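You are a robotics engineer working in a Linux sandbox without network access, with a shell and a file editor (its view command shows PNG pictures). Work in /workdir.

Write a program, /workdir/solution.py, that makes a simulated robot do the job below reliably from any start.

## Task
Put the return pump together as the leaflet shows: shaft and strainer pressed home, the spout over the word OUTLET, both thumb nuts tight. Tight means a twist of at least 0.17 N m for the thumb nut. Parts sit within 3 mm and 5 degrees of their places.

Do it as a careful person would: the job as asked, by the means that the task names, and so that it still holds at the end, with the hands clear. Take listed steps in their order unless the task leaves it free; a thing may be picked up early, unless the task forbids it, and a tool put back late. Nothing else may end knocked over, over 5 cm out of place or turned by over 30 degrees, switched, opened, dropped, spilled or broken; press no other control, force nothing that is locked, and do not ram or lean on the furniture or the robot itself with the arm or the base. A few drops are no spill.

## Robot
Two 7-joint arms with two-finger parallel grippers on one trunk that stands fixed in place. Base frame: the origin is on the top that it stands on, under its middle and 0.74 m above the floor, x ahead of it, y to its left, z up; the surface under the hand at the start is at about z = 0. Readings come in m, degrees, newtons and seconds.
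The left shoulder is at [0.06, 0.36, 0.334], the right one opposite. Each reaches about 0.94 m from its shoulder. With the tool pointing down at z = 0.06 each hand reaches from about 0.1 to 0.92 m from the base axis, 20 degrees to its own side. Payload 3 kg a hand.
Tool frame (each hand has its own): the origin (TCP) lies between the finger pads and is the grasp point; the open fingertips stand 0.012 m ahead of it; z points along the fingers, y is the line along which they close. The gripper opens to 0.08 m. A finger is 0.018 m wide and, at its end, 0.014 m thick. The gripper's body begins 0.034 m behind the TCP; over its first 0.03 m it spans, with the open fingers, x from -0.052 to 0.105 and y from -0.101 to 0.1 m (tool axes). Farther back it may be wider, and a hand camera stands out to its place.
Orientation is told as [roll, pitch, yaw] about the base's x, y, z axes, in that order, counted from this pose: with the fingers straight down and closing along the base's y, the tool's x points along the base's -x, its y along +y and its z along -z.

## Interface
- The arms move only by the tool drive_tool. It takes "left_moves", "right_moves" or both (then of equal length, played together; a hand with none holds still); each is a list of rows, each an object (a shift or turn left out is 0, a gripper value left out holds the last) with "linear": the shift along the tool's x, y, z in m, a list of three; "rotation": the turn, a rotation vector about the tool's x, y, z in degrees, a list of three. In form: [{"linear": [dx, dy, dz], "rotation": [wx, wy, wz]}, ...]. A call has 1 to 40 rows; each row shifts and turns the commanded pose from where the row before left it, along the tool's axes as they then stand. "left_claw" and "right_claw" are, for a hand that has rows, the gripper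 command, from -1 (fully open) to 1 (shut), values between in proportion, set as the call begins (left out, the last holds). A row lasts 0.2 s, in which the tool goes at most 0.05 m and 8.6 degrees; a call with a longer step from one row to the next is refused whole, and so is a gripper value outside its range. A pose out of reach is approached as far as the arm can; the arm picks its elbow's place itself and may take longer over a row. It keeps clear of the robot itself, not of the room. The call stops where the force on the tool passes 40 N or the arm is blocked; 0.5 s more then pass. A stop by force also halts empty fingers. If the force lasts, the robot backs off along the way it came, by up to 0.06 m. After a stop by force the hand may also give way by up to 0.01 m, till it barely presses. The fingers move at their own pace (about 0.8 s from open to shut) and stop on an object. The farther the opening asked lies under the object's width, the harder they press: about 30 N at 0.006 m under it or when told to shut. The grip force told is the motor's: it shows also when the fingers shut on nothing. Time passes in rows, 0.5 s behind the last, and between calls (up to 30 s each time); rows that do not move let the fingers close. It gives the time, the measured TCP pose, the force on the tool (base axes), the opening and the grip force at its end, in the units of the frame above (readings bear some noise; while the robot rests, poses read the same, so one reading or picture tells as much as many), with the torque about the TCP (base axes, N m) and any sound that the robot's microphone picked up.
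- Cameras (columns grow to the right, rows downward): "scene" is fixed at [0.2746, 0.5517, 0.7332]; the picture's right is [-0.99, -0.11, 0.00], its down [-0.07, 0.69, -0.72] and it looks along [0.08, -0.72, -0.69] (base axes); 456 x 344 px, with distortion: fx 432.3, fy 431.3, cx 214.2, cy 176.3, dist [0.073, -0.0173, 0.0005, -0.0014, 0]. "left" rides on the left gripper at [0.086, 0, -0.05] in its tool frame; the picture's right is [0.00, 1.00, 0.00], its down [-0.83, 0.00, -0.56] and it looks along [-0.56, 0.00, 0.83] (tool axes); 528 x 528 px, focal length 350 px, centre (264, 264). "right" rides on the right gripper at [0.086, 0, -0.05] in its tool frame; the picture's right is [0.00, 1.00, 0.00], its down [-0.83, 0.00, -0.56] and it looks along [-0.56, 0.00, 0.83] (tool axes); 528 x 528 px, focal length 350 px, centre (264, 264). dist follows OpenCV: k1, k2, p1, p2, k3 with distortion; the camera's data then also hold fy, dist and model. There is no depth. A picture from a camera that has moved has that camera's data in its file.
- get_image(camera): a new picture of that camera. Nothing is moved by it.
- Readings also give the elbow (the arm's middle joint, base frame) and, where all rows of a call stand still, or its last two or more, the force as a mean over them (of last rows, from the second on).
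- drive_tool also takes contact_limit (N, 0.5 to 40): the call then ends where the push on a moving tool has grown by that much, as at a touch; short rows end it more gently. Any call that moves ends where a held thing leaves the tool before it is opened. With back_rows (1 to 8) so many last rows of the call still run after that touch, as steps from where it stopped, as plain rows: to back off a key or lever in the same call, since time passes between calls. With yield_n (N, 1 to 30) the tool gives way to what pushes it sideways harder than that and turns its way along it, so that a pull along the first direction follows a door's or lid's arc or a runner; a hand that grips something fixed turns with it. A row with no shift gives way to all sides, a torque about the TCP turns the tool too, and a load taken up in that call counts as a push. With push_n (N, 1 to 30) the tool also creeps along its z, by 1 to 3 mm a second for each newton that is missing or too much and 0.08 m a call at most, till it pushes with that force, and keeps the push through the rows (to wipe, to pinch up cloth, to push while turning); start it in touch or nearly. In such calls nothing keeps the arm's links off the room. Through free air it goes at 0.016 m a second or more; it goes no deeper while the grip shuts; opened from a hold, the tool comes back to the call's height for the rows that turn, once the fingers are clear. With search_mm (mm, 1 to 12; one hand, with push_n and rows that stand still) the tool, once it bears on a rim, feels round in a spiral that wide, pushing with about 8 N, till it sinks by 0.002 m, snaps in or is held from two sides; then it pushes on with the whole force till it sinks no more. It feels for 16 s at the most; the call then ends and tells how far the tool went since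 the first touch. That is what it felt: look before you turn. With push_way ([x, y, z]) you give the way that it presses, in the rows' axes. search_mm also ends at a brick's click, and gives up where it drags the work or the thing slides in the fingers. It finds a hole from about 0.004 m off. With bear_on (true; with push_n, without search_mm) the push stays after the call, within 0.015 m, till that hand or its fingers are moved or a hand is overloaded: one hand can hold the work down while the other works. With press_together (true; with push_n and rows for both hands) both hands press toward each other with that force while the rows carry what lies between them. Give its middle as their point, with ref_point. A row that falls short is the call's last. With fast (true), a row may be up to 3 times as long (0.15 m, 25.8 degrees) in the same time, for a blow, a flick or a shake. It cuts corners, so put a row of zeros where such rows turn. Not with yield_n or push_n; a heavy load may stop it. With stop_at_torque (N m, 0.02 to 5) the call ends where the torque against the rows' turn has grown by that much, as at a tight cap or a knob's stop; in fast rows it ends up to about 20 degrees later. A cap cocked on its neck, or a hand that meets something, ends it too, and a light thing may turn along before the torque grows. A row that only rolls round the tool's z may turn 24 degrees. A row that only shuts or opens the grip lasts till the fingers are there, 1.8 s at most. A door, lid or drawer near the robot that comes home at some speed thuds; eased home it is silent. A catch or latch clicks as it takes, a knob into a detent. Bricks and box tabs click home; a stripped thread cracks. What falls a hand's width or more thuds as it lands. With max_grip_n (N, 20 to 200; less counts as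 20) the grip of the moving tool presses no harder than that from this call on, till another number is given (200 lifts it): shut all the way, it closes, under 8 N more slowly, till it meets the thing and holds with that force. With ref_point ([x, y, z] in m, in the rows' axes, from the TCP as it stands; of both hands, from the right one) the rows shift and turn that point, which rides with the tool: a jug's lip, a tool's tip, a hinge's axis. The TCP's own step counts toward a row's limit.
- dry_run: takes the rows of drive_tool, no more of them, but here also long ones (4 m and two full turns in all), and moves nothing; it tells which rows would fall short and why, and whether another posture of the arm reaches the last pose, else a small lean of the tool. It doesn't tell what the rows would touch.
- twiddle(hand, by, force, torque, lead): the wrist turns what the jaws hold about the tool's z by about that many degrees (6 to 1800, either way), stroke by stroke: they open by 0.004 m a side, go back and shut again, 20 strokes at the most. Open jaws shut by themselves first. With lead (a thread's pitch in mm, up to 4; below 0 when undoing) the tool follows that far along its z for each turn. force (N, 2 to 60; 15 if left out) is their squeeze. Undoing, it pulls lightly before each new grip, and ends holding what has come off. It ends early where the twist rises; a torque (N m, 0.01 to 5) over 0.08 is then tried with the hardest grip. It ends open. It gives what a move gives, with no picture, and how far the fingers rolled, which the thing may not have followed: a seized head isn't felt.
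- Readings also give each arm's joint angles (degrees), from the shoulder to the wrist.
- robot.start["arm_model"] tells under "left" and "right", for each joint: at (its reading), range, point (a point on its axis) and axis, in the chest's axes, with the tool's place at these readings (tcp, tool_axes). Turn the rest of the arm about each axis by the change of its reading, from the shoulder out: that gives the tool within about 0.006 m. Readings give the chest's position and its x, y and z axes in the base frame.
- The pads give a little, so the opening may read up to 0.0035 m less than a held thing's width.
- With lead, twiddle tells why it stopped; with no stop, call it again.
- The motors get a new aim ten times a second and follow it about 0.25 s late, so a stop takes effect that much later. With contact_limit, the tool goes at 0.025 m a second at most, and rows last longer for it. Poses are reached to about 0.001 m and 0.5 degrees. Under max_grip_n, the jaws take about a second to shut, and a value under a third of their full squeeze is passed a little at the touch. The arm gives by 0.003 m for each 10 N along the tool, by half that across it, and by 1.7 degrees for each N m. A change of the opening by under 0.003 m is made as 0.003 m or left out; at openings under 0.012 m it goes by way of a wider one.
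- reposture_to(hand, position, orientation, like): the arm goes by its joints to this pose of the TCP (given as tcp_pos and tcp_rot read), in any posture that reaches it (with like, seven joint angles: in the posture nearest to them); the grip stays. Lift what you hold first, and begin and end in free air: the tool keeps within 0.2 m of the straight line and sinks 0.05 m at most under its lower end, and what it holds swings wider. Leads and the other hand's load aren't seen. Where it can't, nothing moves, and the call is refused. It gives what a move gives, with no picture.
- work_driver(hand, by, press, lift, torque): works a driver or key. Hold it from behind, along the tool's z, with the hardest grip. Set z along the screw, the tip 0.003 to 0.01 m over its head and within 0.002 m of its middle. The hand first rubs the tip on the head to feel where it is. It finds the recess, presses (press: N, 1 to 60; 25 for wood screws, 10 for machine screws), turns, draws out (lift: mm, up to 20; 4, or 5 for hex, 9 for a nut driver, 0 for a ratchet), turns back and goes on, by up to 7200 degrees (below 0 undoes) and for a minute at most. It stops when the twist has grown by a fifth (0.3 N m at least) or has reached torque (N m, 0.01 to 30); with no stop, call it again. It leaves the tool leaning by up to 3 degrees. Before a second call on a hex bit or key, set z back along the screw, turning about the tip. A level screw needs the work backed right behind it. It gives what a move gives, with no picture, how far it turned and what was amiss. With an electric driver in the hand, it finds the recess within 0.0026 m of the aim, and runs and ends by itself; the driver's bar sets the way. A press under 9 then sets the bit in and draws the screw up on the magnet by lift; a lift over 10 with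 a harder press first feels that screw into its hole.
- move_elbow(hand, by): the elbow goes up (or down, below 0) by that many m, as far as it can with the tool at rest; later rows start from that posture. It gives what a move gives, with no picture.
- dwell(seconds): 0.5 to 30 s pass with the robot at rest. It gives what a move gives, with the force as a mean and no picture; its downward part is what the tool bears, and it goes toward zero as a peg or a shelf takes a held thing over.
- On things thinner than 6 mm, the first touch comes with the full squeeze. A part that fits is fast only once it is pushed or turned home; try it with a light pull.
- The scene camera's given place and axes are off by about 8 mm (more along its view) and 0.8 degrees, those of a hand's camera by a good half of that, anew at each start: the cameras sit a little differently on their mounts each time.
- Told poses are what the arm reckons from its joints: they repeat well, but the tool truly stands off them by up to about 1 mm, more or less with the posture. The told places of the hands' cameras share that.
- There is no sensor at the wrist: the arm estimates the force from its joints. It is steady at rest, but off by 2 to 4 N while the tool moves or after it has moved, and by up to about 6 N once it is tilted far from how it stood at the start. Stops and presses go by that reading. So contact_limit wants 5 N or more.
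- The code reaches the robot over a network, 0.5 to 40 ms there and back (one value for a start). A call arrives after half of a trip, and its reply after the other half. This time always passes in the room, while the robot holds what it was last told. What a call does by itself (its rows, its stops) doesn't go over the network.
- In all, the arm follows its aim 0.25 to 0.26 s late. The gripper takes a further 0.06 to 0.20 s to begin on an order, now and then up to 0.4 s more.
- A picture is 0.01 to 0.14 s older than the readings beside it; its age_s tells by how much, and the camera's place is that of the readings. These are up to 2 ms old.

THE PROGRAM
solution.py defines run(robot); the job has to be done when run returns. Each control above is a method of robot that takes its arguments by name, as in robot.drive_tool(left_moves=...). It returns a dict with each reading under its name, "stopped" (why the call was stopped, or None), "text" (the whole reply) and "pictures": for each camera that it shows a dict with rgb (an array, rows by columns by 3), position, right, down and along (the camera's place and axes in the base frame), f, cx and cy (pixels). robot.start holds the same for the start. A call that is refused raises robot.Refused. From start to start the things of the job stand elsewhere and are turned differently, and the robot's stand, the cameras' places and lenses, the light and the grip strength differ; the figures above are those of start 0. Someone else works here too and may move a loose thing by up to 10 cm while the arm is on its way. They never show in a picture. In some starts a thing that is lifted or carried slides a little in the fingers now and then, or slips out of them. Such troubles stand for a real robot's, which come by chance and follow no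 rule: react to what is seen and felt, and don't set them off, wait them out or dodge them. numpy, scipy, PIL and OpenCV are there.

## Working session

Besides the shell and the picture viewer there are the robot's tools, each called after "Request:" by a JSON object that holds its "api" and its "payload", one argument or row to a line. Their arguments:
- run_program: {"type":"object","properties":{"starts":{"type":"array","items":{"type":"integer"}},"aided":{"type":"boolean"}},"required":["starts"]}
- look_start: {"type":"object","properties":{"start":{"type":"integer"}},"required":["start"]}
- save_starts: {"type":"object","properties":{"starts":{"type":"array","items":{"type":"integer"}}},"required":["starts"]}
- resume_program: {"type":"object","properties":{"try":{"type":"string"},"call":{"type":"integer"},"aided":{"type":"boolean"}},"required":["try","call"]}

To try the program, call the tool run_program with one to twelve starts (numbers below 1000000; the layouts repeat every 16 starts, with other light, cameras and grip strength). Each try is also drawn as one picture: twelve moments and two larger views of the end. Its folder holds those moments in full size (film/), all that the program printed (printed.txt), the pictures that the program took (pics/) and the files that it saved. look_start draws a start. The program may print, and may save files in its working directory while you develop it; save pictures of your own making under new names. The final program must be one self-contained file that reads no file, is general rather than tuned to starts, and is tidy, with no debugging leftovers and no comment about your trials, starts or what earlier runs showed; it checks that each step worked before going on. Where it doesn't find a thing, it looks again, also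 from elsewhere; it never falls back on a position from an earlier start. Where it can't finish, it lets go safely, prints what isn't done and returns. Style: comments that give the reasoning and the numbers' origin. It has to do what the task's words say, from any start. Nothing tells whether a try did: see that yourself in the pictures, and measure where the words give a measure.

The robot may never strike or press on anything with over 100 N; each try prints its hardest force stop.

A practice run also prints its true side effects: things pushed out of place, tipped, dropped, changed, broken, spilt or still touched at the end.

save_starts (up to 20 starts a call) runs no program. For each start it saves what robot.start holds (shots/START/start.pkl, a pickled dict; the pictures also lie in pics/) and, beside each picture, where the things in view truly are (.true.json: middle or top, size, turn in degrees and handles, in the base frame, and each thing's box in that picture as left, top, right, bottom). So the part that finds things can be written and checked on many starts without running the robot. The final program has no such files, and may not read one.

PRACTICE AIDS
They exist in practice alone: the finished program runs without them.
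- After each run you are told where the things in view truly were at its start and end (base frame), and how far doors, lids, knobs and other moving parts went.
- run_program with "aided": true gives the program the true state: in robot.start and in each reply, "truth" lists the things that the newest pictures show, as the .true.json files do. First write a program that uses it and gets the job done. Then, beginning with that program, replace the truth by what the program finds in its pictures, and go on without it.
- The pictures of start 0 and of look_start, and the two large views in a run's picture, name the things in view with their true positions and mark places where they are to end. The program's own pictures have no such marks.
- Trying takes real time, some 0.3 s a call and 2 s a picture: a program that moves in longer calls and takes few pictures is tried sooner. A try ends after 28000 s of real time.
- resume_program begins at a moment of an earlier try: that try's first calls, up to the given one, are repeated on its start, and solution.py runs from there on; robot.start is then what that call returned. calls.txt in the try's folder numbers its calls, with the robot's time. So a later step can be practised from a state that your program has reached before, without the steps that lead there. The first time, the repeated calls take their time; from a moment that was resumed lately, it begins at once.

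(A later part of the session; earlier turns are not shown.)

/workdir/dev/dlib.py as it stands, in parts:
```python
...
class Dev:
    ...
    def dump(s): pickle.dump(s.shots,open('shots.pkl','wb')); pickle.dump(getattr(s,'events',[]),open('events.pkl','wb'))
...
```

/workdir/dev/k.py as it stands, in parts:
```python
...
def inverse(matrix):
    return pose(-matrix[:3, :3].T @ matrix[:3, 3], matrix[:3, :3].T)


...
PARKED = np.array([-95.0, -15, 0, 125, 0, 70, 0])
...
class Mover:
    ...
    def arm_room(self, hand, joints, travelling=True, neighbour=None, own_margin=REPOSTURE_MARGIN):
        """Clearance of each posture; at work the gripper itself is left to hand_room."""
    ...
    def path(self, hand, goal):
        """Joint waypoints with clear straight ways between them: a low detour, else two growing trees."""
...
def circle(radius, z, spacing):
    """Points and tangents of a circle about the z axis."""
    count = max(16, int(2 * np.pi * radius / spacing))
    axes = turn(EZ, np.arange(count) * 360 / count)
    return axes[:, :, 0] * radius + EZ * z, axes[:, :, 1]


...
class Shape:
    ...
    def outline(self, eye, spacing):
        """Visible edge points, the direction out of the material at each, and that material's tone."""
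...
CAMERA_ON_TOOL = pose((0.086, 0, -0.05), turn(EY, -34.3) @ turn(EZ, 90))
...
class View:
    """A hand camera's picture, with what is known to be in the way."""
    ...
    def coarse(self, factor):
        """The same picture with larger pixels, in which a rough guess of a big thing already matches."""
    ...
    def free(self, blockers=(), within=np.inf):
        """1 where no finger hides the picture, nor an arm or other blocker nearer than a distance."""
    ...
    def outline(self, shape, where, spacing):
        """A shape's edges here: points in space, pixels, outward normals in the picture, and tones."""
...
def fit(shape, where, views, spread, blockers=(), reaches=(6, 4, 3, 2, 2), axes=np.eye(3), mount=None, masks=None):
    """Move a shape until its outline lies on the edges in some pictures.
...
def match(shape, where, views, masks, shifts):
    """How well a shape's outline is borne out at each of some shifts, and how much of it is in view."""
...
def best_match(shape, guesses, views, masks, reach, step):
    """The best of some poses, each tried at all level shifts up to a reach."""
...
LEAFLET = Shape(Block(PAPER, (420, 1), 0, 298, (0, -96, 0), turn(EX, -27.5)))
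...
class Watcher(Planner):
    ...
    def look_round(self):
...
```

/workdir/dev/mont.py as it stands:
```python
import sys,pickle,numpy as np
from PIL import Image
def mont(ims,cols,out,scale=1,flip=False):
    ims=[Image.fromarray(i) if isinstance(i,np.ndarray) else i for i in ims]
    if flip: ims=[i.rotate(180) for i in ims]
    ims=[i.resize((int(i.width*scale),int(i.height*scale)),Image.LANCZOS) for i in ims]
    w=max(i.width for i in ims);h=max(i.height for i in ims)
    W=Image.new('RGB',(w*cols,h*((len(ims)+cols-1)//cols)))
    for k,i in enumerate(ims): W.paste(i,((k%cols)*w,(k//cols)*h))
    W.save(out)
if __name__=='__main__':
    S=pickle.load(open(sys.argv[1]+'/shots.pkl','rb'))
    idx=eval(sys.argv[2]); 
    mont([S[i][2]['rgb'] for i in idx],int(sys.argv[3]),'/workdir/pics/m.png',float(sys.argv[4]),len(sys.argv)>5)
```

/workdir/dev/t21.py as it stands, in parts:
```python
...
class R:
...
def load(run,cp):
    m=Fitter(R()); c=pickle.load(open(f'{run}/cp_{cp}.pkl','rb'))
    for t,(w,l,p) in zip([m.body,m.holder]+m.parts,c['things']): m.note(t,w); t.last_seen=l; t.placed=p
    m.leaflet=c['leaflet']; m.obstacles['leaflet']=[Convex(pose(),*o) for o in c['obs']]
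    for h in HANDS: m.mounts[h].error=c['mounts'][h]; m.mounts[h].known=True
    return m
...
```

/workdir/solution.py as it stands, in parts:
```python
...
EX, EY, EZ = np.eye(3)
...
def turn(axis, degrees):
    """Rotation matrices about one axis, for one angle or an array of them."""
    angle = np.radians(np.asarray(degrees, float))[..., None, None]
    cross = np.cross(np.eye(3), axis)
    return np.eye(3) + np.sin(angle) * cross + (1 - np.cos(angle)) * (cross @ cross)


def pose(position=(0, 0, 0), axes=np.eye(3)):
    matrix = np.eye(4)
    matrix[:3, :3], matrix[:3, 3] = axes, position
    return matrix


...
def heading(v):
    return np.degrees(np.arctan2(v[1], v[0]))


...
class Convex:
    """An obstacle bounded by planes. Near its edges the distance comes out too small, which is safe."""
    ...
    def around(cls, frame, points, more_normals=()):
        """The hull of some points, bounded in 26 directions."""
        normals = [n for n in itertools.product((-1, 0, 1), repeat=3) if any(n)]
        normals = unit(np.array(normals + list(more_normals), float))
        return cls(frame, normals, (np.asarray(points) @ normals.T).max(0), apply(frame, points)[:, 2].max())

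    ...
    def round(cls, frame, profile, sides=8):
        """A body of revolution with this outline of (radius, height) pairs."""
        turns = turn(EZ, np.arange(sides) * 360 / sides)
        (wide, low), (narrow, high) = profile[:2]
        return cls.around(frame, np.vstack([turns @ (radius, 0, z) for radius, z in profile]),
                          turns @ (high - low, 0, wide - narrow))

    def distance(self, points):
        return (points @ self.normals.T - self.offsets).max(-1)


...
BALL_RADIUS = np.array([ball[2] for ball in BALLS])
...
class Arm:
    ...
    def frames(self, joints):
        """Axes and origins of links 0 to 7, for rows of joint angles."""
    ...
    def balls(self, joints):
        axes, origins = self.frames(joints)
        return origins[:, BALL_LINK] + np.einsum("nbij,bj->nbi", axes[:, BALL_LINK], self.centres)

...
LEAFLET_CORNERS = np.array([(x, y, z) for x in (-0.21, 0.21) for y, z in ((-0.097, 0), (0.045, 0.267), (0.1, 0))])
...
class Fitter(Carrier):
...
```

```bash
cd /workdir; awk '$2>225 && $2<360' runs/061_start109/calls.txt | awk '{printf "%s:%s:%s ", $1,$2,substr($4,1,5)} END{print ""}'; ls runs/061_start109/pics | head -80 | tr '\n' ' '; cat runs/061_start109/pics/$(ls runs/061_start109/pics | grep json | sed -n 30p); cat dev/util.py | head -60; cat dev/t21.py; cat dev/t36.py
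```

```text
127:226.5:drive 128:227.8:drive 129:229.1:drive 130:230.4:drive 131:231.8:drive 132:233.1:drive 133:234.2:drive 134:235.2:drive 135:235.2:dry_r 136:236.9:drive 137:237.0:get_i 138:241.7:repos 139:243.9:repos 140:246.0:repos 141:248.1:repos 142:250.7:repos 143:253.4:repos 144:255.9:repos 145:258.3:repos 146:259.1:drive 147:259.1:get_i 148:260.1:drive 149:260.1:dry_r 150:261.2:drive 151:261.2:get_i 152:266.0:drive 153:267.6:drive 154:268.8:drive 155:268.8:dry_r 156:271.1:drive 157:271.4:dry_r 158:273.7:drive 159:273.7:dry_r 160:276.6:drive 161:278.1:repos 162:278.1:dry_r 163:278.8:drive 164:280.1:drive 165:280.1:get_i 166:281.4:drive 167:283.8:drive 168:284.5:drive 169:286.8:drive 170:288.2:drive 171:289.5:drive 172:290.8:drive 173:292.1:drive 174:294.3:drive 175:296.4:drive 176:298.5:drive 177:300.7:drive 178:302.8:drive 179:304.9:drive 180:307.0:drive 181:309.2:drive 182:311.3:drive 183:313.4:drive 184:315.5:drive 185:317.7:drive 186:319.8:drive 187:321.3:drive 188:322.6:drive 189:324.0:drive 190:325.3:drive 191:326.6:drive 192:328.0:drive 193:329.3:drive 194:330.6:drive 195:331.9:drive 196:334.5:drive 197:335.4:drive 198:335.4:dry_r 199:337.2:drive 200:337.2:get_i 201:352.4:repos 202:355.1:repos 203:357.5:repos 
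000_left.json 000_left.png 000_right.json 000_right.png 000_scene.json 000_scene.png 010_left.json 010_left.png 013_left.json 013_left.png 016_left.json 016_left.png 020_left.json 020_left.png 026_left.json 026_left.png 035_right.json 035_right.png 038_right.json 038_right.png 042_right.json 042_right.png 045_right.json 045_right.png 051_right.json 051_right.png 061_left.json 061_left.png 066_left.json 066_left.png 072_left.json 072_left.png 075_left.json 075_left.png 087_right.json 087_right.png 090_right.json 090_right.png 095_right.json 095_right.png 1005_right.json 1005_right.png 1026_right.json 1026_right.png 102_right.json 102_right.png 112_left.json 112_left.png 116_left.json 116_left.png 133_left.json 133_left.png 140_right.json 140_right.png 162_left.json 162_left.png 174_right.json 174_right.png 178_right.json 178_right.png 193_right.json 193_right.png 231_right.json 231_right.png 240_left.json 240_left.png 244_left.json 244_left.png 262_left.json 262_left.png 271_right.json 271_right.png 286_left.json 286_left.png 292_left.json 292_left.png 297_left.json 297_left.png 310_left.json 310_left.png {"position": [0.3448, 0.2886, 0.1489], "right": [-0.6168, -0.7871, -0.0001], "down": [-0.5153, 0.4038, 0.7559], "along": [-0.5949, 0.4663, -0.6547], "f": 350.3, "cx": 264.0, "cy": 264.0, "age_s": 0.077}import sys,pickle,json,glob,time
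from k import *
from mont import mont
np.set_printoptions(suppress=True,linewidth=170)
ST=pickle.load(open('/workdir/shots/0/start.pkl','rb'))
ARMS={h:Arm(h,ST) for h in HANDS}
SPH=unit(np.array([n for n in itertools.product((-1,0,1),repeat=3) if any(n)],float))
def mkview(s,mounts):
    h,p,now=s[:3]
    T=pose(now[h+'_tcp_pos'],Rotation.from_euler('xyz',now[h+'_tcp_rot'],degrees=True).as_matrix()@POINTING_DOWN)
    balls=[c+1.05*r*SPH for a in HANDS for c,r,l in zip(ARMS[a].balls(np.array(now[a+'_joint angles']))[0],BALL_RADIUS,BALL_LINK) if a!=h or l<=3]
    v=View(p,mounts[h],T,now[h+'_finger_gap'],balls); v.raw=p['rgb']; v.hand=h; return v
def draw(v,items,zoom=3,half=None,gamma=0.7,reach=2):
    c=v.project(apply(items[0][1],items[0][0].middle)); pts=v.project(apply(items[0][1],items[0][0].corners))
    half=half or int(abs(pts-c).max())+8; zoom=zoom if zoom<20 else zoom/(2*half)
    M=np.array([[zoom,0,(half-c[0])*zoom],[0,zoom,(half-c[1])*zoom]]); n=int(2*half*zoom)
    im=cv2.warpAffine((255*(v.raw/255.)**gamma).astype(np.uint8),M,(n,n),flags=cv2.INTER_CUBIC)
    for sh,T in items:
        P,px,N,t=v.outline(sh,T,3.0)
        if not len(P): continue
        o,w=v.edges_near(px,N,t,reach)
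        for p,a,b in zip(px@M[:,:2].T+M[:,2],o,w):
            cv2.circle(im,(int(p[0]*16),int(p[1]*16)),14,(0,255,0) if b>0.12 and abs(a)<0.7 else (255,0,0),-1,cv2.LINE_AA,4)
    return im
def plane(v,o,ex,ey,xr,yr,ppm=6,gamma=0.55,grid=10):
    import vz
    class C: pass
    c=C(); c.proj=v.project; c.rgb=v.raw
    return vz.plane(c,o,ex,ey,xr,yr,ppm,gamma,grid)
def cost(sh,T,views,blockers=()):
    tot=n=0
    for v in views:
        if not hasattr(v,'m'): v.m=v.free(blockers,0.3)
        P,px,N,t=v.outline(sh,T,2.5); s=v.sample(v.m,px)>0.99
        if s.sum()<5: continue
        o,w=v.edges_near(px[s],N[s],t[s],2); tot+=(w*np.exp(-0.5*(o/0.6)**2)).sum(); n+=len(w)
    return -tot/n
def tune(make,p,T,views,spread,rounds=3,mount=None,step=0.35):
    p=dict(p)
    for r in range(rounds):
        for v in views:
            if not hasattr(v,'told0'): v.told0=v.told.copy()
            v.told=v.told0.copy()
        T,s=fit(make(p),T,views,spread,mount=mount)
        for v in views:
            U,_=fit(make(p),T,[v],[.0006]*3+[0,0,0],reaches=(3,2,2)); v.told=shifted(v.told,(T-U)[:3,3])
        for k in p:
            d=np.array([-2,-1,0,1,2])*step; c=[cost(make({**p,k:p[k]+x}),T,views) for x in d]
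            a=np.polyfit(d,c,2); p[k]=round(float(p[k]+(np.clip(-a[1]/2/a[0],d[0],d[-1]) if a[0]>0 else d[np.argmin(c)])),2)
        print(round(s,3),round(cost(make(p),T,views),3),p,(T[:3,3]*1000).round(2),rotvec(T[:3,:3]).round(2))
    return p,T
from util import *
import sys
class R:
    start=ST; Refused=Exception
def load(run,cp):
    m=Fitter(R()); c=pickle.load(open(f'{run}/cp_{cp}.pkl','rb'))
    for t,(w,l,p) in zip([m.body,m.holder]+m.parts,c['things']): m.note(t,w); t.last_seen=l; t.placed=p
    m.leaflet=c['leaflet']; m.obstacles['leaflet']=[Convex(pose(),*o) for o in c['obs']]
    for h in HANDS: m.mounts[h].error=c['mounts'][h]; m.mounts[h].known=True
    return m
def view(m,s):
    m.now.update(s[2]); m.call=lambda *a,**k:{'pictures':{s[0]:s[1]}}
    v=m.picture(s[0]); v.raw=s[1]['rgb']; return v
def vs(s,part,where):
    c=apply(where,part.shape.middle); T=[t for t in s[2]['truth'] if part.name.split()[-1] in t['name']]
    if not T: return 'no truth'
    t=min(T,key=lambda t:length(c-t['centre']))
    return f"err {((t['centre']-c)*1000).round(1)} tilt {angle_between(where[:3,2],EZ):.1f}/{t['tilt']}"
NAMES=[p.name for p in pump_parts()]
if __name__=='__main__':
  ims=[]
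  for run in sys.argv[1:]:
    S=pickle.load(open(run+'/shots.pkl','rb')); E=pickle.load(open(run+'/events.pkl','rb'))
    for e in E:
        if e[2]!='inhand': continue
        n,ns,_,name,prior,w,nv,pump=e[:8]; k=NAMES.index(name)
        m=load(run,'look' if k==0 else str(k-1)); part=m.parts[k]; m.pump=pump
        views=[view(m,s) for s in S[ns-nv:ns]]; hand=S[ns-nv][0]
        if nv>1:
            body=m.seen_body(views[1:],[apply(prior,part.shape.corners)]); views[1].told=pump@inverse(body)@views[1].told
        plan=Plan(0,hand,inverse(prior)@m.tool(hand))
        out=f'{run[-6:]} {ns} {name[:12]} prior {vs(S[ns-1],part,prior)}'
        for c in range(1,nv+1):
            t=time.time(); w,sc=m.seen_in_hand(part,plan,views[:c]); out+=f' | {sc:.2f} {vs(S[ns-1],part,w)}'
        print(out,f'{time.time()-t:.1f}s')
        sh=part.shape.among(m.assembly(),inverse(w)@pump,False)
        ims+=[draw(v,[(sh,w)],300) for v in views]
  mont(ims[:24],6,'../pics/m.png')
# Monte Carlo: is there a plan for a part that has fallen near its start place?
from t21 import *
RUNS={}
for r in sorted(glob.glob('../runs/0[34]*_start*')):
    if glob.glob(r+'/cp_look.pkl'): RUNS[int(r.split('start')[1])]=r
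def world(s,k):
    m=load(RUNS[s],'look'); m.now.update({'left_joint angles':PARKED,'right_joint angles':PARKED})
    corners=LEAFLET_CORNERS+np.sign(LEAFLET_CORNERS)*0.004
    m.obstacles["leaflet"]=[Convex.around(m.leaflet,corners,[(0,-0.267,0.142),(0,0.267,0.055)])]
    for p in m.parts[:k]: m.note(p,m.body.where@p.seat(p.seated)); p.placed=True
    return m
def drop(m,p,rng,sigma,rests):
    for _ in range(200):
        lean=rests[rng.integers(len(rests))]
        w=p.resting(p.middle[:2]+rng.normal(0,sigma,2),rng.uniform(0,360),lean); c=apply(w,p.shape.corners)
        room=min(q.distance(c+EZ*MM).min() for q in m.pieces([p.name])+TRUNK)
        foot=min(length(c[:,:2]-a.shoulder[:2]+[dx,0]).min()-r for a in m.arms.values() for dx,r in ((0,0.065),(0.07,0.085)))
        if room>0 and foot>0: return w
if __name__=='__main__':
    k=int(sys.argv[1]); rests=eval(sys.argv[2]); n=int(sys.argv[3]); rng=np.random.default_rng(k)
    for s in sorted(RUNS):
        out=[]
        for i in range(n):
            m=world(s,k); p=m.parts[k]
            if p.where is None: continue
            w=drop(m,p,rng,0.035,rests)
            if w is None: continue
            m.note(p,w); t=time.time(); pl=m.choose(p,p.seats(m.body.where))
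            out.append((f"{pl.cost:.0f}{pl.hand[0]}{'R' if pl.is_relay else ''}" if pl else f'NONE{(p.middle[:2]*1000).round()}y{heading(w[:3,2]):.0f}')+f'({time.time()-t:.0f}s)')
        print(s,*out,flush=True)
```

```bash
cd /workdir; cat dev/dlib.py; cat dev/x5.py; cat dev/d.sh; cat dev/lg.sh; cat dev/build.sh; grep -h "leaflet" runs/*/printed.txt | head
```

```text
# ---- dev wrappers
import pickle,time,os,traceback
np.set_printoptions(suppress=True,linewidth=190,precision=4)
def mmv(v): return (np.asarray(v)*1000).round(1)
class Dev:
    n=0; true=(); tag=''
    def log(s,*a):
        with open('log.txt','a') as f: print(s.n,round(s.now['time']),*a,file=f)
    def call(s,control,**a):
        try: r=super().call(control,**a)
        except Trouble as e: s.log('REFUSED',control,str(e)[:150]); raise
        s.n+=1
        if 'truth' in r and control=='get_image': s.true=r['truth']
        if control=='drive_tool':
            h='left' if 'left_moves' in a else 'right'
            if r['stopped'] or 'heard' in r or 'push_n' in a or s.tag: s.log('   ','!' if r['stopped'] or 'heard' in r else '',s.tag,h,mmv(s.tool(h)[:3,3]),'F',s.now.get(h+'_mean force') if h+'_mean force' in r else ('inst',s.now[h+'_force']),'T',s.now[h+'_torque'][2],'gap',s.gap(h),(r['stopped'] or '')[:90],r.get('heard',''),r['text'][-300:].replace('\n','|') if 'push_n' in a else '')
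            if 'out of reach' in r['text']: s.log('   ! OOR',s.joints(h),[l[:200] for l in r['text'].split('\n') if 'reach' in l])
        elif control=='dry_run' and 'fall short' in r['text']: s.log('   dry',r['text'][26:200])
        elif control=='reposture_to' and r['stopped']: s.log('   repost',r['stopped'])
        return r
    def picture(s,hand):
        v=super().picture(hand); s.shots=getattr(s,'shots',[])
        s.shots.append((hand,s.now['pictures'][hand],{k:x for k,x in s.now.items() if k not in('pictures','arm_model','text')},s.n)); return v
    def dump(s): pickle.dump(s.shots,open('shots.pkl','wb')); pickle.dump(getattr(s,'events',[]),open('events.pkl','wb'))
    def event(s,*a): s.events=getattr(s,"events",[])+[(s.n,len(getattr(s,"shots",[])))+copy.deepcopy(a)]
    def vs(s,part,where):
        c=apply(where,part.shape.middle)
        T=[t for t in s.true if part.name.split()[-1] in t['name']]
        if not T: return f'est {mmv(c)} no truth'
        t=min(T,key=lambda t:length(c-t['centre']))
        return f"est {mmv(c)} tilt {angle_between(where[:3,2],EZ):.1f} | true-est {mmv(t['centre']-c)} tilt {t['tilt']} z {t['foot_top_z']}"
    def choose(s,part,seat):
        p=super().choose(part,seat); s.log('PLAN',part.name,mmv(part.middle),p and (round(p.cost,1),p.hand,'tilt',round(angle_between(p.held[:3,2],-EZ)),'camera up' if (p.target@p.held)[2,0]>0 else 'camera down','w',round(p.width*1000),'sink'*(p.sink>0),'relay' if p.is_relay else '',mmv(p.target[:3,3]))); return p
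    def refit(s,part,where,views):
        w,sc=super().refit(part,where,views); s.log('  refit',part.name,round(sc,2),s.vs(part,w),'shot',len(s.shots)-1); s.event('refit',part.name,where,w); return w,sc
    def spot(s,part,views,lo,hi):
        r=super().spot(part,views,lo,hi); s.log('  spot',part.name,r and s.vs(part,part.where)); return r
    def seen_in_hand(s,part,plan,views):
        w,sc=super().seen_in_hand(part,plan,views); prior=s.tool(plan.hand)@inverse(plan.held); R=s.tool(plan.hand)[:3,:3]
        s.log('  inhand',len(views),round(sc,2),s.vs(part,w),'moved(tool)',mmv((w-prior)[:3,3]@R),(rotvec(w[:3,:3]@prior[:3,:3].T)@R).round(1),'pump',mmv((s.pump-s.body.where)[:3,3]),'shot',len(s.shots)-1)
        s.event('inhand',part.name,prior,w,len(views),s.pump); return w,sc
    def take(s,part,plan):
        try: return super().take(part,plan)
        finally: s.log('  TAKE gap',s.gap(plan.hand))
    def fingers(s,hand,opening,**o):
        r=super().fingers(hand,opening,**o)
        if opening==0 and not s.tag: s.log('  shut',hand,s.gap(hand),mmv(s.tool(hand)[:3,3]))
        return r
    def nuts_true(s): return [(t['centre'][2],t['tilt'],t.get('yaw')) for t in s.true if 'nut' in t['name'] or 'cover' in t['name']]
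    def run_down(s,nut):
        s.tag='run'
        try: return super().run_down(nut)
        except Trouble as e: s.log('TROUBLE',nut.name,e); raise
        finally: s.tag=''; s.log('RUNDOWN',nut.name,s.nuts_true()); s.checkpoint(f'{s.parts.index(nut)}d')
    def tighten(s,nut):
        s.tag='run'
        try: return super().tighten(nut)
        except Trouble as e: s.log('TROUBLE',nut.name,e); raise
        finally:
            s.tag=''
            if s.true: s.picture(s.hand_used)
            s.log('TIGHTEN',nut.name,s.nuts_true()); s.checkpoint(f't{len(s.tight)}')
    def felt_stroke(s,hand):
        t=super().felt_stroke(hand); s.hand_used=hand; s.log('  stroke',hand,'med',np.median(t).round(2),'top',t[-3:].round(2)); return t
    def look_round(s):
        super().look_round(); s.checkpoint('look')
    def fit_part(s,part):
        super().fit_part(part); s.checkpoint(str(s.parts.index(part)))
    def seen_on_pump(s,part,views,guess,spread):
        w,sc=super().seen_on_pump(part,views,guess,spread); s.log('  onpump',part.name,len(views),round(sc,2),mmv((w-guess)[:3,3]),s.vs(part,s.body.where@w),'shot',len(s.shots)-1); s.event('onpump',part.name,guess,w); return w,sc
    def inspect(s,part,where,eye):
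        s.log('  suspect',s.vs(part,where),'shot',len(s.shots)-1); r=super().inspect(part,where,eye); s.log('  INSPECT',part.name,round(r[0],2),s.vs(part,r[1]),'shot',len(s.shots)-1); return r
    def enter(s,part,plan,aside):
        s.tag='enter'
        try: r=super().enter(part,plan,aside)
        finally: s.tag=''
        s.log('  ENTER',s.level(plan)<part.entered+12*MM*(part is s.ring),'aside',mmv(aside[:2]),'F',(s.force(plan.hand)-r).round(1),'level',mmv(s.level(plan)),'off',mmv((s.tool(plan.hand)-s.over_seat(part,plan,s.level(plan)))[:2,3])); return r
    def press(s,part,plan,free,friction=0.0):
        s.tag='press'
        try: r=super().press(part,plan,free,friction)
        finally: s.tag=''
        s.log('  PRESS',r,'level',mmv(s.level(plan))); return r
    def next_step(s,part):
        try: return super().next_step(part)
        except Trouble as e: s.log('TROUBLE',part.name,e,[f.name for f in traceback.extract_tb(e.__traceback__)][2:]); raise
    def recover(s,part):
        try: return super().recover(part)
        except Trouble as e: s.log('TROUBLE(rec)',part.name,e,[f.name for f in traceback.extract_tb(e.__traceback__)][2:]); raise
    def travel(s,hand,goal):
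        try: return super().travel(hand,goal)
        except Trouble as e:
            s.log('  TRAVELFAIL',hand,e,'goal',np.round(goal),'L',s.joints('left'),'R',s.joints('right')); s.event('travelfail',hand,goal,s.joints('left'),s.joints('right'),s.load); raise
    def leg(s,hand,joints,halve=2):
        a=s.joints(hand)
        try: return super().leg(hand,joints,halve)
        finally:
            if np.abs(s.joints(hand)-joints).max()>12: s.log('  LEG',hand,halve,'from',a.round(),'to',joints.round(),'got',s.joints(hand).round(),'other',s.joints(other(hand)).round())
    def checkpoint(s,name):
        s.log('CHECKPOINT',name,'cpu',round(time.process_time()))
        pickle.dump(dict(things=[(t.where,t.last_seen,getattr(t,'placed',0)) for t in [s.body,s.holder]+s.parts],leaflet=s.leaflet,obs=[(p.normals,p.offsets,p.top) for p in s.obstacles['leaflet']],mounts={h:s.mounts[h].error for h in HANDS}),open(f'cp_{name}.pkl','wb')); s.dump()
    def restore(s,f):
        c=pickle.load(open(f,'rb')); s.shots=[]
        for t,(w,l,p) in zip([s.body,s.holder]+s.parts,c['things']): s.note(t,w); t.last_seen=l; t.placed=p
        s.leaflet=c['leaflet']; s.obstacles['leaflet']=[Convex(pose(),*o) for o in c['obs']]
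        for h in HANDS: s.mounts[h].error=c['mounts'][h]; s.mounts[h].known=True
class Resumed:
    def __init__(s,robot): s.r=robot; s.start={**pickle.load(open('/workdir/shots/0/start.pkl','rb')),**robot.start}
    def __getattr__(s,k): return getattr(s.r,k)
class D(Dev,Assembler): pass
def run(robot):
    m=D(robot)
    for work in (m.assemble,m.stand_back):
        try: work()
        except Exception as e: m.log(traceback.format_exc()); print('FAILED',repr(e))
    m.log('END',m.left_undone(),'cpu',round(time.process_time())); print(m.left_undone() or 'done'); m.dump()
cd /workdir; cat src/[a-y]_*.py > dev/k.py; cat src/*.py dev/dlib.py dev/$1.py > solution.py; python -c "import solution"
# compact log: lg.sh RUN [from-regex] [n] [width]
grep -v -E "^[0-9]+ [0-9]+ +(run|press|enter) |^ +(File|[~^]|self\.|m\.|return|raise|for )" runs/$1/log.txt | sed -e 's/np.float64//; s/array//; s/  */ /g; s/first thumb nut/nut1/; s/second thumb nut/nut2/; s/ tilt/ t/g; s/true-est/err/' | awk -v p="${2:-CHECKPOINT look}" '$0~p{f=1} f' | head -${3:-200} | cut -c1-${4:-170}
cd /workdir; cat src/[a-y]_*.py > dev/k.py; cat src/*.py > solution.py
leaflet [ 0.5803 -0.0343] -105.71318308177983
leaflet [ 0.5817 -0.1591] -90.72164883212206
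leaflet [0.6243 0.0711] -94.87085401514464
leaflet [0.514  0.3109] -84.67464425117778
leaflet [ 0.6535 -0.0393] -84.06740234142201
leaflet [ 0.6271 -0.0566] -93.00875844686806
leaflet [0.5576 0.2732] -93.86542993486826
leaflet [0.517  0.0083] -70.94960943882697
```

```bash
cd /workdir/dev; cat mont.py; python - <<'E'
from mont import mont
import cv2,json,numpy as np
ims=[]
for n in ['116_left','133_left','140_right','162_left','174_right','178_right','193_right','231_right']:
    im=cv2.imread(f'../runs/061_start109/pics/{n}.png')[...,::-1].copy(); j=json.load(open(f'../runs/061_start109/pics/{n}.json'))
    print(n,j['position'],j['along'])
    im=cv2.resize(im,(320,320)); cv2.putText(im,n,(5,20),0,0.6,(255,255,0),2); ims.append(im)
mont(ims,4,'../pics/m.png')
E
grep -n get_image ../runs/061_start109/calls.txt | sed -n 18,28p; ls ../runs/061_start109/film
```

```text
import sys,pickle,numpy as np
from PIL import Image
def mont(ims,cols,out,scale=1,flip=False):
    ims=[Image.fromarray(i) if isinstance(i,np.ndarray) else i for i in ims]
    if flip: ims=[i.rotate(180) for i in ims]
    ims=[i.resize((int(i.width*scale),int(i.height*scale)),Image.LANCZOS) for i in ims]
    w=max(i.width for i in ims);h=max(i.height for i in ims)
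    W=Image.new('RGB',(w*cols,h*((len(ims)+cols-1)//cols)))
    for k,i in enumerate(ims): W.paste(i,((k%cols)*w,(k//cols)*h))
    W.save(out)
if __name__=='__main__':
    S=pickle.load(open(sys.argv[1]+'/shots.pkl','rb'))
    idx=eval(sys.argv[2]); 
    mont([S[i][2]['rgb'] for i in idx],int(sys.argv[3]),'/workdir/pics/m.png',float(sys.argv[4]),len(sys.argv)>5)
116_left [0.2729, 0.5704, 0.2272] [-0.2503, -0.0452, -0.9671]
133_left [0.277, 0.2032, 0.2791] [-0.0922, 0.1642, -0.9821]
140_right [0.2311, -0.1513, 0.1926] [0.1673, 0.9522, -0.2557]
162_left [0.277, 0.2017, 0.2667] [-0.0908, 0.1583, -0.9832]
174_right [0.3455, 0.2888, 0.1794] [-0.5949, 0.4663, -0.6547]
178_right [0.3448, 0.2886, 0.1489] [-0.5949, 0.4663, -0.6547]
193_right [0.2892, 0.0858, 0.2136] [0.0014, 0.7572, -0.6531]
231_right [0.2895, 0.0703, 0.1916] [0.0086, 0.7621, -0.6475]
85:85 121.8 s get_image
93:93 167.0 s get_image
97:97 169.7 s get_image
112:112 191.7 s get_image
118:118 202.4 s get_image
137:137 237.0 s get_image
147:147 259.1 s get_image
151:151 261.2 s get_image
165:165 280.1 s get_image
200:200 337.2 s get_image
208:208 366.6 s get_image
00_0s.png
01_37s.png
02_85s.png
03_175s.png
04_246s.png
05_352s.png
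06_492s.png
07_677s.png
08_881s.png
09_1097s.png
10_1283s.png
11_1470s.png
```

View /workdir/pics/m.png

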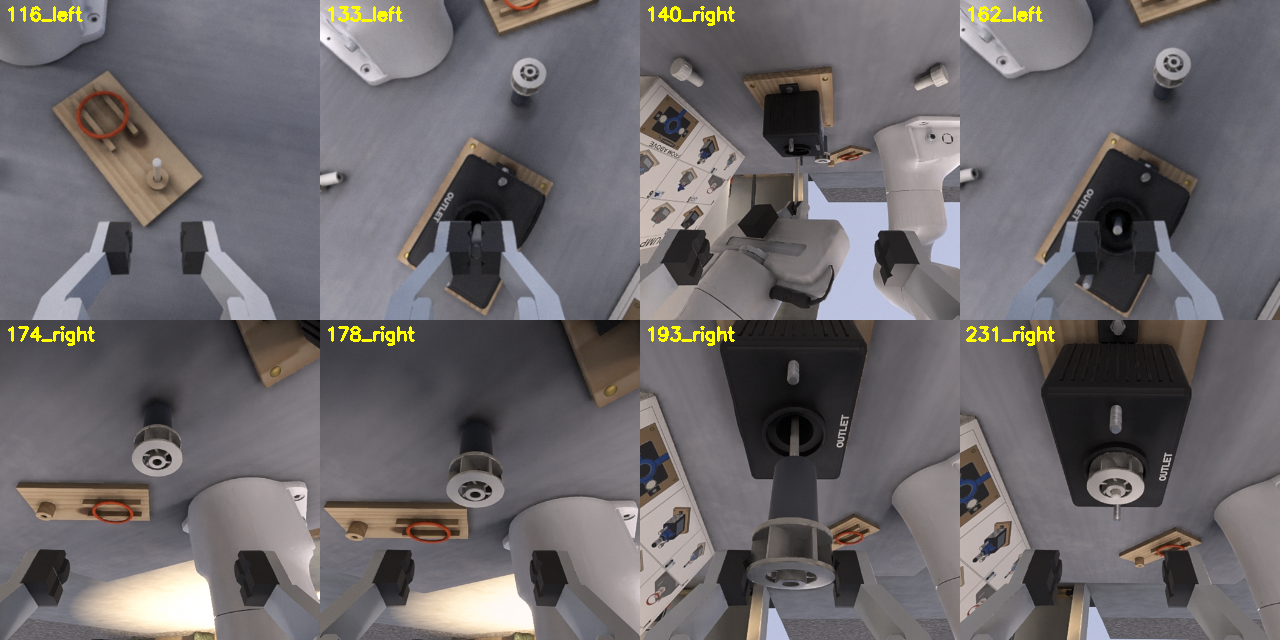

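```bash
cd /workdir; cat > dev/x12.py <<'E'
def run(robot):
    s=robot.start
    print({k:s[k] for k in ('time','left_tcp_pos','right_tcp_pos','right_tcp_rot','right_joint angles','left_joint angles','right_force','left_force')})
    r=robot.get_image(camera='scene')
    print([(t['name'],t['centre'],t.get('yaw')) for t in r['truth'] if 'leaf' in t['name']])
E
cp dev/x12.py solution.py
```

```text
(no output)
```

Request:
{"api": "resume_program", "payload": {
  "try": "061_start109",
  "call": 145,
  "aided": true
}}

```text
start 109: the program ran to its end; ended at 258 s after 1 calls; force stops 0; side effects: none; picture: runs/062_start109/film.png
truly, at the start (base frame, m): impeller middle [0.258, 0.355, 0.033], turned 124.0 degrees; orange seal ring middle [0.184, 0.492, 0.021], turned -129.0 degrees; blue pump cover middle [0.251, -0.29, 0.021], turned -99.0 degrees; ceramic shaft middle [0.242, 0.565, 0.051], turned -129.0 degrees; thumb nut middle [0.415, 0.064, 0.013], turned 104.0 degrees; thumb nut middle [0.097, 0.125, 0.013], turned 43.0 degrees; intake strainer middle [0.375, -0.112, 0.018], turned 34.0 degrees; leaflet middle [0.591, 0.268, 0.133], turned -97.0 degrees
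truly, at the end (base frame, m): impeller middle [0.258, 0.355, 0.033], turned 124.0 degrees; orange seal ring middle [0.184, 0.492, 0.021], turned -129.0 degrees; thumb nut middle [0.415, 0.064, 0.013], turned 104.0 degrees; pump parts holder middle [0.205, 0.52, 0.014], turned -129.0 degrees; leaflet middle [0.562, 0.387, 0.133], turned -99.0 degrees
{'time': 258.3, 'left_tcp_pos': [-0.3509, 0.5975, 0.3992], 'right_tcp_pos': [0.2705, 0.3473, 0.153], 'right_tcp_rot': [0.0, -14.9, 142.0], 'right_joint angles': [52.2, 45.5, 24.2, 83.9, -3.7, 48.9, -70.7], 'left_joint angles': [-147.8, -15.1, -2.0, 125.1, -0.6, 69.9, 0.3], 'right_force': [0.5, -0.2, -0.4], 'left_force': [0.5, 1.1, -0.1]}
[('leaflet', [0.562, 0.387, 0.133], -99.0)]
```

Request:
{"api": "resume_program", "payload": {
  "try": "061_start109",
  "call": 142,
  "aided": true
}}

```text
start 109: the program ran to its end; ended at 251 s after 1 calls; force stops 0; side effects: none; picture: runs/063_start109/film.png
truly, at the start (base frame, m): impeller middle [0.258, 0.355, 0.033], turned 124.0 degrees; orange seal ring middle [0.184, 0.492, 0.021], turned -129.0 degrees; blue pump cover middle [0.251, -0.29, 0.021], turned -99.0 degrees; ceramic shaft middle [0.242, 0.565, 0.051], turned -129.0 degrees; thumb nut middle [0.415, 0.064, 0.013], turned 104.0 degrees; thumb nut middle [0.097, 0.125, 0.013], turned 43.0 degrees; intake strainer middle [0.375, -0.112, 0.018], turned 34.0 degrees; leaflet middle [0.591, 0.268, 0.133], turned -97.0 degrees
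truly, at the end (base frame, m): impeller middle [0.258, 0.355, 0.033], turned 124.0 degrees; orange seal ring middle [0.184, 0.492, 0.021], turned -129.0 degrees; blue pump cover middle [0.251, -0.29, 0.021], turned -99.0 degrees; thumb nut middle [0.415, 0.064, 0.013], turned 104.0 degrees; intake strainer middle [0.375, -0.112, 0.018], turned 34.0 degrees; grey rock middle [0.376, -0.789, 0.018], turned -80.0 degrees; pink rock middle [0.374, -0.894, 0.016], turned 80.0 degrees; long arch rock middle [0.292, -0.84, 0.015], turned -90.0 degrees; rod holder middle [0.205, -0.84, 0.014], turned -90.0 degrees
{'time': 250.7, 'left_tcp_pos': [-0.3514, 0.5973, 0.3993], 'right_tcp_pos': [0.4486, -0.7517, 0.3204], 'right_tcp_rot': [-4.9, -3.2, -25.5], 'right_joint angles': [-60.6, -1.0, 16.2, 122.7, -4.2, 53.7, -16.4], 'left_joint angles': [-147.9, -15.0, -1.9, 125.1, -0.6, 69.9, 0.3], 'right_force': [-0.7, 0.3, 0.8], 'left_force': [0.6, 1.1, -0.2]}
[]
```

Request:
{"api": "resume_program", "payload": {
  "try": "061_start109",
  "call": 143,
  "aided": true
}}

```text
start 109: the program ran to its end; ended at 253 s after 1 calls; force stops 0; side effects: none; picture: runs/064_start109/film.png
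truly, at the start (base frame, m): impeller middle [0.258, 0.355, 0.033], turned 124.0 degrees; orange seal ring middle [0.184, 0.492, 0.021], turned -129.0 degrees; blue pump cover middle [0.251, -0.29, 0.021], turned -99.0 degrees; ceramic shaft middle [0.242, 0.565, 0.051], turned -129.0 degrees; thumb nut middle [0.415, 0.064, 0.013], turned 104.0 degrees; thumb nut middle [0.097, 0.125, 0.013], turned 43.0 degrees; intake strainer middle [0.375, -0.112, 0.018], turned 34.0 degrees; leaflet middle [0.591, 0.268, 0.133], turned -97.0 degrees
truly, at the end (base frame, m): impeller middle [0.258, 0.355, 0.033], turned 124.0 degrees; orange seal ring middle [0.184, 0.492, 0.021], turned -129.0 degrees; blue pump cover middle [0.251, -0.29, 0.021], turned -99.0 degrees; thumb nut middle [0.415, 0.064, 0.013], turned 104.0 degrees; intake strainer middle [0.375, -0.112, 0.018], turned 34.0 degrees
{'time': 253.4, 'left_tcp_pos': [-0.3509, 0.5975, 0.3993], 'right_tcp_pos': [0.6664, -0.3029, 0.241], 'right_tcp_rot': [-6.1, -8.8, 44.2], 'right_joint angles': [-17.7, 12.8, 23.4, 120.6, -6.9, 37.1, -33.8], 'left_joint angles': [-147.8, -15.1, -1.9, 125.1, -0.6, 69.9, 0.3], 'right_force': [0.0, -0.3, 1.0], 'left_force': [0.8, 1.0, -0.2]}
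[]
```

Request:
{"api": "resume_program", "payload": {
  "try": "061_start109",
  "call": 144,
  "aided": true
}}

```text
start 109: the program ran to its end; ended at 256 s after 1 calls; force stops 0; side effects: none; picture: runs/065_start109/film.png
truly, at the start (base frame, m): impeller middle [0.258, 0.355, 0.033], turned 124.0 degrees; orange seal ring middle [0.184, 0.492, 0.021], turned -129.0 degrees; blue pump cover middle [0.251, -0.29, 0.021], turned -99.0 degrees; ceramic shaft middle [0.242, 0.565, 0.051], turned -129.0 degrees; thumb nut middle [0.415, 0.064, 0.013], turned 104.0 degrees; thumb nut middle [0.097, 0.125, 0.013], turned 43.0 degrees; intake strainer middle [0.375, -0.112, 0.018], turned 34.0 degrees; leaflet middle [0.591, 0.268, 0.133], turned -97.0 degrees
truly, at the end (base frame, m): impeller middle [0.258, 0.355, 0.033], turned 124.0 degrees; orange seal ring middle [0.184, 0.492, 0.021], turned -129.0 degrees; blue pump cover middle [0.251, -0.29, 0.021], turned -99.0 degrees; thumb nut middle [0.415, 0.064, 0.013], turned 104.0 degrees; intake strainer middle [0.375, -0.112, 0.018], turned 34.0 degrees; leaflet middle [0.562, 0.387, 0.133], turned -99.0 degrees; pump parts holder middle [0.205, 0.52, 0.014], turned -129.0 degrees
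{'time': 255.9, 'left_tcp_pos': [-0.3509, 0.5975, 0.3992], 'right_tcp_pos': [0.4208, 0.1869, 0.1925], 'right_tcp_rot': [-10.2, -20.1, 112.0], 'right_joint angles': [18.3, 27.0, 37.7, 118.2, -10.3, 21.1, -51.0], 'left_joint angles': [-147.8, -15.1, -2.0, 125.1, -0.6, 69.9, 0.3], 'right_force': [-0.3, -0.2, -0.2], 'left_force': [0.6, 1.0, 0.0]}
[('leaflet', [0.562, 0.387, 0.133], -99.0)]
```

```bash
cd /workdir; cp keep/clean3.py solution.py; cd dev; cat > t50.py <<'E'
from t21 import *
m=Fitter(R())
arm=m.arms['right']
a=np.array([-17.7, 12.8, 23.4, 120.6, -6.9, 37.1, -33.8]); b=np.array([18.3, 27.0, 37.7, 118.2, -10.3, 21.1, -51.0])
for name,(x,y,yaw) in (('before',(0.591,0.268,-97)),('after',(0.562,0.387,-99))):
    W=pose((x,y,0),turn(EZ,yaw)); P=Convex.around(W,LEAFLET_CORNERS,[(0,-0.267,0.142),(0,0.267,0.055)])
    Q=np.linspace(a,b,11); B=arm.balls(Q); d=P.distance(B)-BALL_RADIUS
    print(name,(d.min(1)*1000).round(),d.argmin(1))
print((arm.frames(Q)[1][:,7]*1000).round())
for r in sorted(glob.glob('../runs/05[59]_start*')):
    c=pickle.load(open(r+'/cp_look.pkl','rb')); S=pickle.load(open(r+'/shots.pkl','rb'))
    T=[t for s in S for t in s[2].get('truth',[]) if 'leaf' in t['name']]
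    L=c['leaflet']
    print(r[-11:],int(r.split('start')[1])%16,None if L is None else ((L[:2,3]-T[0]['centre'][:2])*1000).round(),None if L is None else round(heading(L[:3,0])-T[0]['yaw'],1),'moved',(1000*(np.array(T[-1]['centre'])-T[0]['centre'])).round(),T[-1]['yaw']-T[0]['yaw'])
E
python t50.py
```

```text
before [262. 213. 166. 129.  84.  37.   8. -25.   4.  42.  84.] [22 22 22 22 28 28 28 24 24 24 24]
after [371. 323. 276. 232. 191. 148. 106.  66.  39.   7.  39.] [22 22 22 22 22 28 28 28 24 24 24]
[[ 666. -303.  241.]
 [ 664. -249.  234.]
 [ 656. -194.  228.]
 [ 643. -140.  221.]
 [ 625.  -86.  216.]
 [ 602.  -34.  210.]
 [ 575.   15.  206.]
 [ 543.   63.  201.]
 [ 506.  108.  198.]
 [ 465.  149.  195.]
 [ 421.  187.  193.]]
055_start26 10 [3. 1.] -0.2 moved [0. 0. 0.] 0.0
055_start27 11 [2. 0.] -0.2 moved [0. 0. 0.] 0.0
055_start28 12 [ 1. -3.] -0.0 moved [0. 0. 0.] 0.0
055_start29 13 [ 3. -0.] -0.2 moved [0. 0. 0.] 0.0
055_start30 14 [ 3. -2.] -0.3 moved [0. 0. 0.] 0.0
055_start31 15 [3. 1.] 0.6 moved [0. 0. 0.] 0.0
055_start32 0 [ 3. -1.] 0.5 moved [0. 0. 0.] 0.0
055_start33 1 [ 3. -0.] -0.5 moved [0. 0. 0.] 0.0
055_start34 2 [ 2. -1.] -0.5 moved [0. 0. 0.] 0.0
055_start35 3 [ 2. -0.] 0.3 moved [0. 0. 0.] 0.0
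055_start36 4 [3. 0.] -0.2 moved [0. 0. 0.] 0.0
055_start37 5 [ 4. -1.] -0.1 moved [0. 0. 0.] 0.0
059_start38 6 [ 3. -0.] -0.4 moved [0. 0. 0.] 0.0
059_start39 7 [2. 2.] 0.6 moved [0. 0. 0.] 0.0
059_start40 8 [2. 1.] -0.0 moved [0. 0. 0.] 0.0
059_start41 9 [ 2. -1.] 0.1 moved [0. 0. 0.] 0.0
059_start42 10 [2. 1.] -0.4 moved [0. 0. 0.] 0.0
059_start43 11 [2. 0.] -0.2 moved [0. 0. 0.] 0.0
059_start44 12 [ 1. -1.] 0.0 moved [0. 0. 0.] 0.0
059_start45 13 [ 4. -0.] -0.3 moved [0. 0. 0.] 0.0
059_start46 14 [ 4. -0.] 0.0 moved [0. 0. 0.] 0.0
059_start47 15 [ 5. -1.] 0.2 moved [0. 0. 0.] 0.0
059_start51 3 [ 2. -1.] 0.1 moved [0. 0. 0.] 0.0
059_start52 4 [2. 0.] -0.7 moved [0. 0. 0.] 0.0
```

```bash
cd /workdir; cd dev; cat > t51.py <<'E'
from t21 import *
import os
def pics(run,count=None):
    out=[]
    for f in sorted(glob.glob(run+'/pics/*.json'),key=lambda f:int(os.path.basename(f).split('_')[0])):
        n,h=os.path.basename(f)[:-5].split('_')
        if int(n)==0 or h=='scene': continue
        p=json.load(open(f)); p['rgb']=cv2.imread(f[:-5]+'.png')[...,::-1].copy(); out.append((int(n),h,p))
    return out[:count]
def vw(m,h,p):
    u,_,v=np.linalg.svd(np.c_[p['right'],p['down'],p['along']]); T=pose(p['position'],u@v)@inverse(CAMERA_ON_TOOL)
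    v=View(p,m.mounts[h],T,0.08,[]); v.raw=p['rgb']; return v
if __name__=='__main__':
    m=Fitter(R()); P=pics('../runs/061_start109',10); V=[vw(m,h,p) for n,h,p in P]
    small=[v.coarse(4) for v in V]
    guesses = [pose((0.56, 0, 0), turn(EZ, yaw)) for yaw in range(-135, -44, 5)]
    w=best_match(LEAFLET, guesses, small, [v.free() for v in small], (0.18, 0.42), 0.012)
    print(w[:2,3],heading(w[:3,0]))
    w2,s=fit(LEAFLET,w,small,[0.02, 0.02, 0, 0, 0, 5], reaches=(4, 3, 2)); print(w2[:2,3],heading(w2[:3,0]),s)
    T=pose((0.594,0.268,0),turn(EZ,-97)); print('true',[ (round(match(LEAFLET,x,small,[v.free() for v in small],np.zeros((1,3)))[0][0],2),round(match(LEAFLET,x,small,[v.free() for v in small],np.zeros((1,3)))[1][0],2)) for x in (T,w,w2)])
    ims=[]
    for v in V:
        im=v.raw.copy()
        for W,c in ((T,(0,255,0)),(w2,(255,0,0))):
            for p in v.outline(LEAFLET,W,6)[1]: cv2.circle(im,tuple(np.clip(p,-9999,9999).astype(int).tolist()),2,c,-1)
        ims.append(im)
    mont(ims,5,'../pics/m.png',0.55)
E
python t51.py
```

```text
[0.596 0.264] -95.0
[0.59014483 0.27038058] -96.68895259250975 0.905982905982906
true [(np.float64(0.79), np.float64(1.96)), (np.float64(0.59), np.float64(1.93)), (np.float64(0.73), np.float64(1.98))]
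```

View /workdir/pics/m.png

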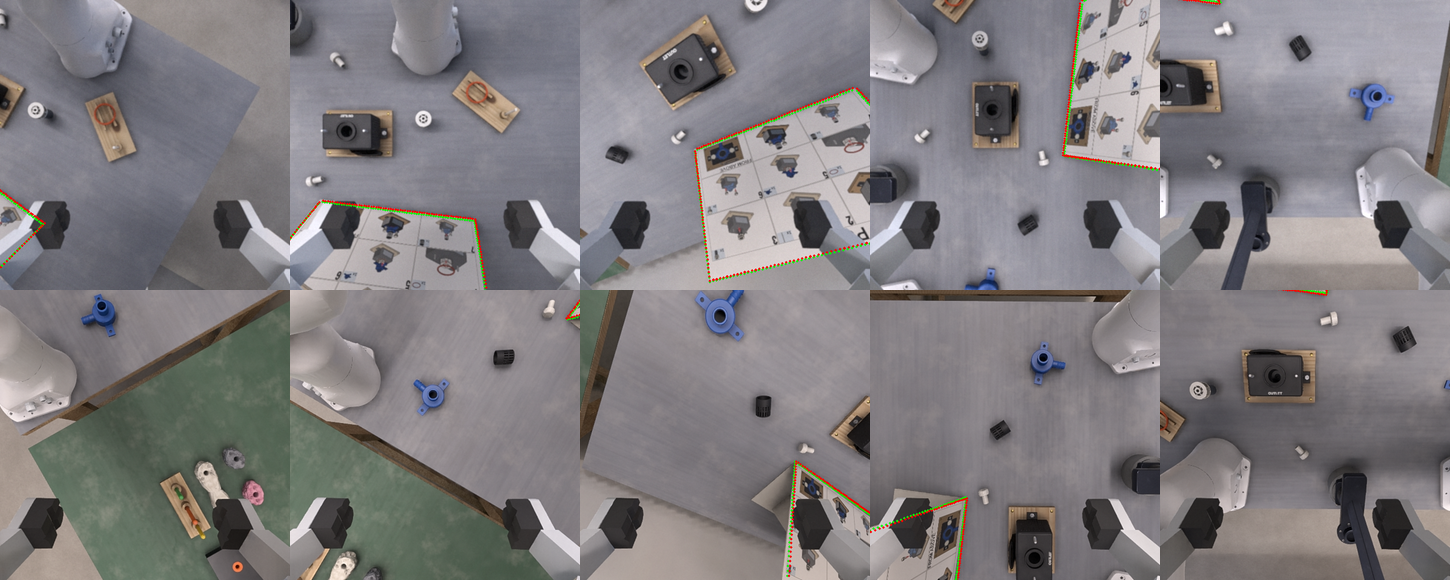

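```bash
cd /workdir/dev; cat > t52.py <<'E'
from t21 import *
m=load('../runs/059_start45','look')
m.now.update({'left_joint angles':np.array([-147.8, -15.1, -2.0, 125.1, -0.6, 69.9, 0.3]),'right_joint angles':PARKED})
m.obstacles['leaflet']=[Convex.around(m.leaflet,LEAFLET_CORNERS+np.sign(LEAFLET_CORNERS)*0.004,[(0,-0.267,0.142),(0,0.267,0.055)])]
print(m.leaflet[:2,3],heading(m.leaflet[:3,0]))
a=np.array([-17.7, 12.8, 23.4, 120.6, -6.9, 37.1, -33.8]); b=np.array([18.3, 27.0, 37.7, 118.2, -10.3, 21.1, -51.0]); g=np.array([52.2, 45.5, 24.2, 83.9, -3.7, 48.9, -70.7])
print((m.arm_room('right',np.linspace(PARKED,b,31))*1000).round())
print((m.arm_room('right',np.linspace(b,g,11))*1000).round())
print(m.path('right',g))
E
python t52.py; cat > /workdir/solution.py <<'E'
def run(robot):
    s=robot.start
    print({k:s[k] for k in ('time','left_tcp_pos','right_tcp_pos','right_tcp_rot','right_joint angles','left_joint angles','right_force','left_force')})
E
```

```text
[0.59483915 0.26765689] -97.29398873363007
[135. 138. 141. 143. 146. 149. 152. 155. 156. 155. 155. 155. 154. 154. 135. 107.  84.  66.  53.  45.  38.  35.  38.  47.  61.  33.   7. -26.   3.  41.  84.]
[84. 88. 83. 76. 72. 60. 57. 64. 70. 53. 33.]
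[array([ 30.12524034,  12.49808355,  24.79484216, 113.60887097, -13.13668433,  48.2537169 , -59.92992427]), array([ 52.2,  45.5,  24.2,  83.9,  -3.7,  48.9, -70.7])]
```

Request:
{"api": "resume_program", "payload": {
  "try": "061_start109",
  "call": 141,
  "aided": true
}}

```text
start 109: the program ran to its end; ended at 248 s after 0 calls; force stops 0; side effects: none; picture: runs/066_start109/film.png
truly, at the start (base frame, m): impeller middle [0.258, 0.355, 0.033], turned 124.0 degrees; orange seal ring middle [0.184, 0.492, 0.021], turned -129.0 degrees; blue pump cover middle [0.251, -0.29, 0.021], turned -99.0 degrees; ceramic shaft middle [0.242, 0.565, 0.051], turned -129.0 degrees; thumb nut middle [0.415, 0.064, 0.013], turned 104.0 degrees; thumb nut middle [0.097, 0.125, 0.013], turned 43.0 degrees; intake strainer middle [0.375, -0.112, 0.018], turned 34.0 degrees; leaflet middle [0.591, 0.268, 0.133], turned -97.0 degrees
truly, at the end (base frame, m): impeller middle [0.258, 0.355, 0.033], turned 124.0 degrees; orange seal ring middle [0.184, 0.492, 0.021], turned -129.0 degrees; blue pump cover middle [0.251, -0.29, 0.021], turned -99.0 degrees; thumb nut middle [0.415, 0.064, 0.013], turned 104.0 degrees; intake strainer middle [0.375, -0.112, 0.018], turned 34.0 degrees; rod holder middle [0.205, -0.84, 0.014], turned -90.0 degrees
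{'time': 248.1, 'left_tcp_pos': [-0.3512, 0.5974, 0.3993], 'right_tcp_pos': [0.0187, -0.8332, 0.3998], 'right_tcp_rot': [-0.1, 0.1, -95.1], 'right_joint angles': [-91.6, -15.0, -3.1, 124.9, -1.0, 70.1, 0.9], 'left_joint angles': [-147.9, -15.0, -1.9, 125.1, -0.5, 69.9, 0.3], 'right_force': [0.0, 0.0, 0.7], 'left_force': [0.4, 1.2, -0.2]}
```

```bash
cd /workdir; cat > dev/x12.py <<'E'
class D(Dev,Assembler):
    def fit_leaflet(s,where,views,error):
        super().fit_leaflet(where,views,error); print('leaflet guess',where[:2,3],heading(where[:3,0]),'->',s.leaflet[:2,3],heading(s.leaflet[:3,0]),len(views))
def run(robot):
    m=D(robot); m.look_round(); m.dump()
E
sh dev/d.sh x12
```

```text
(no output)
```

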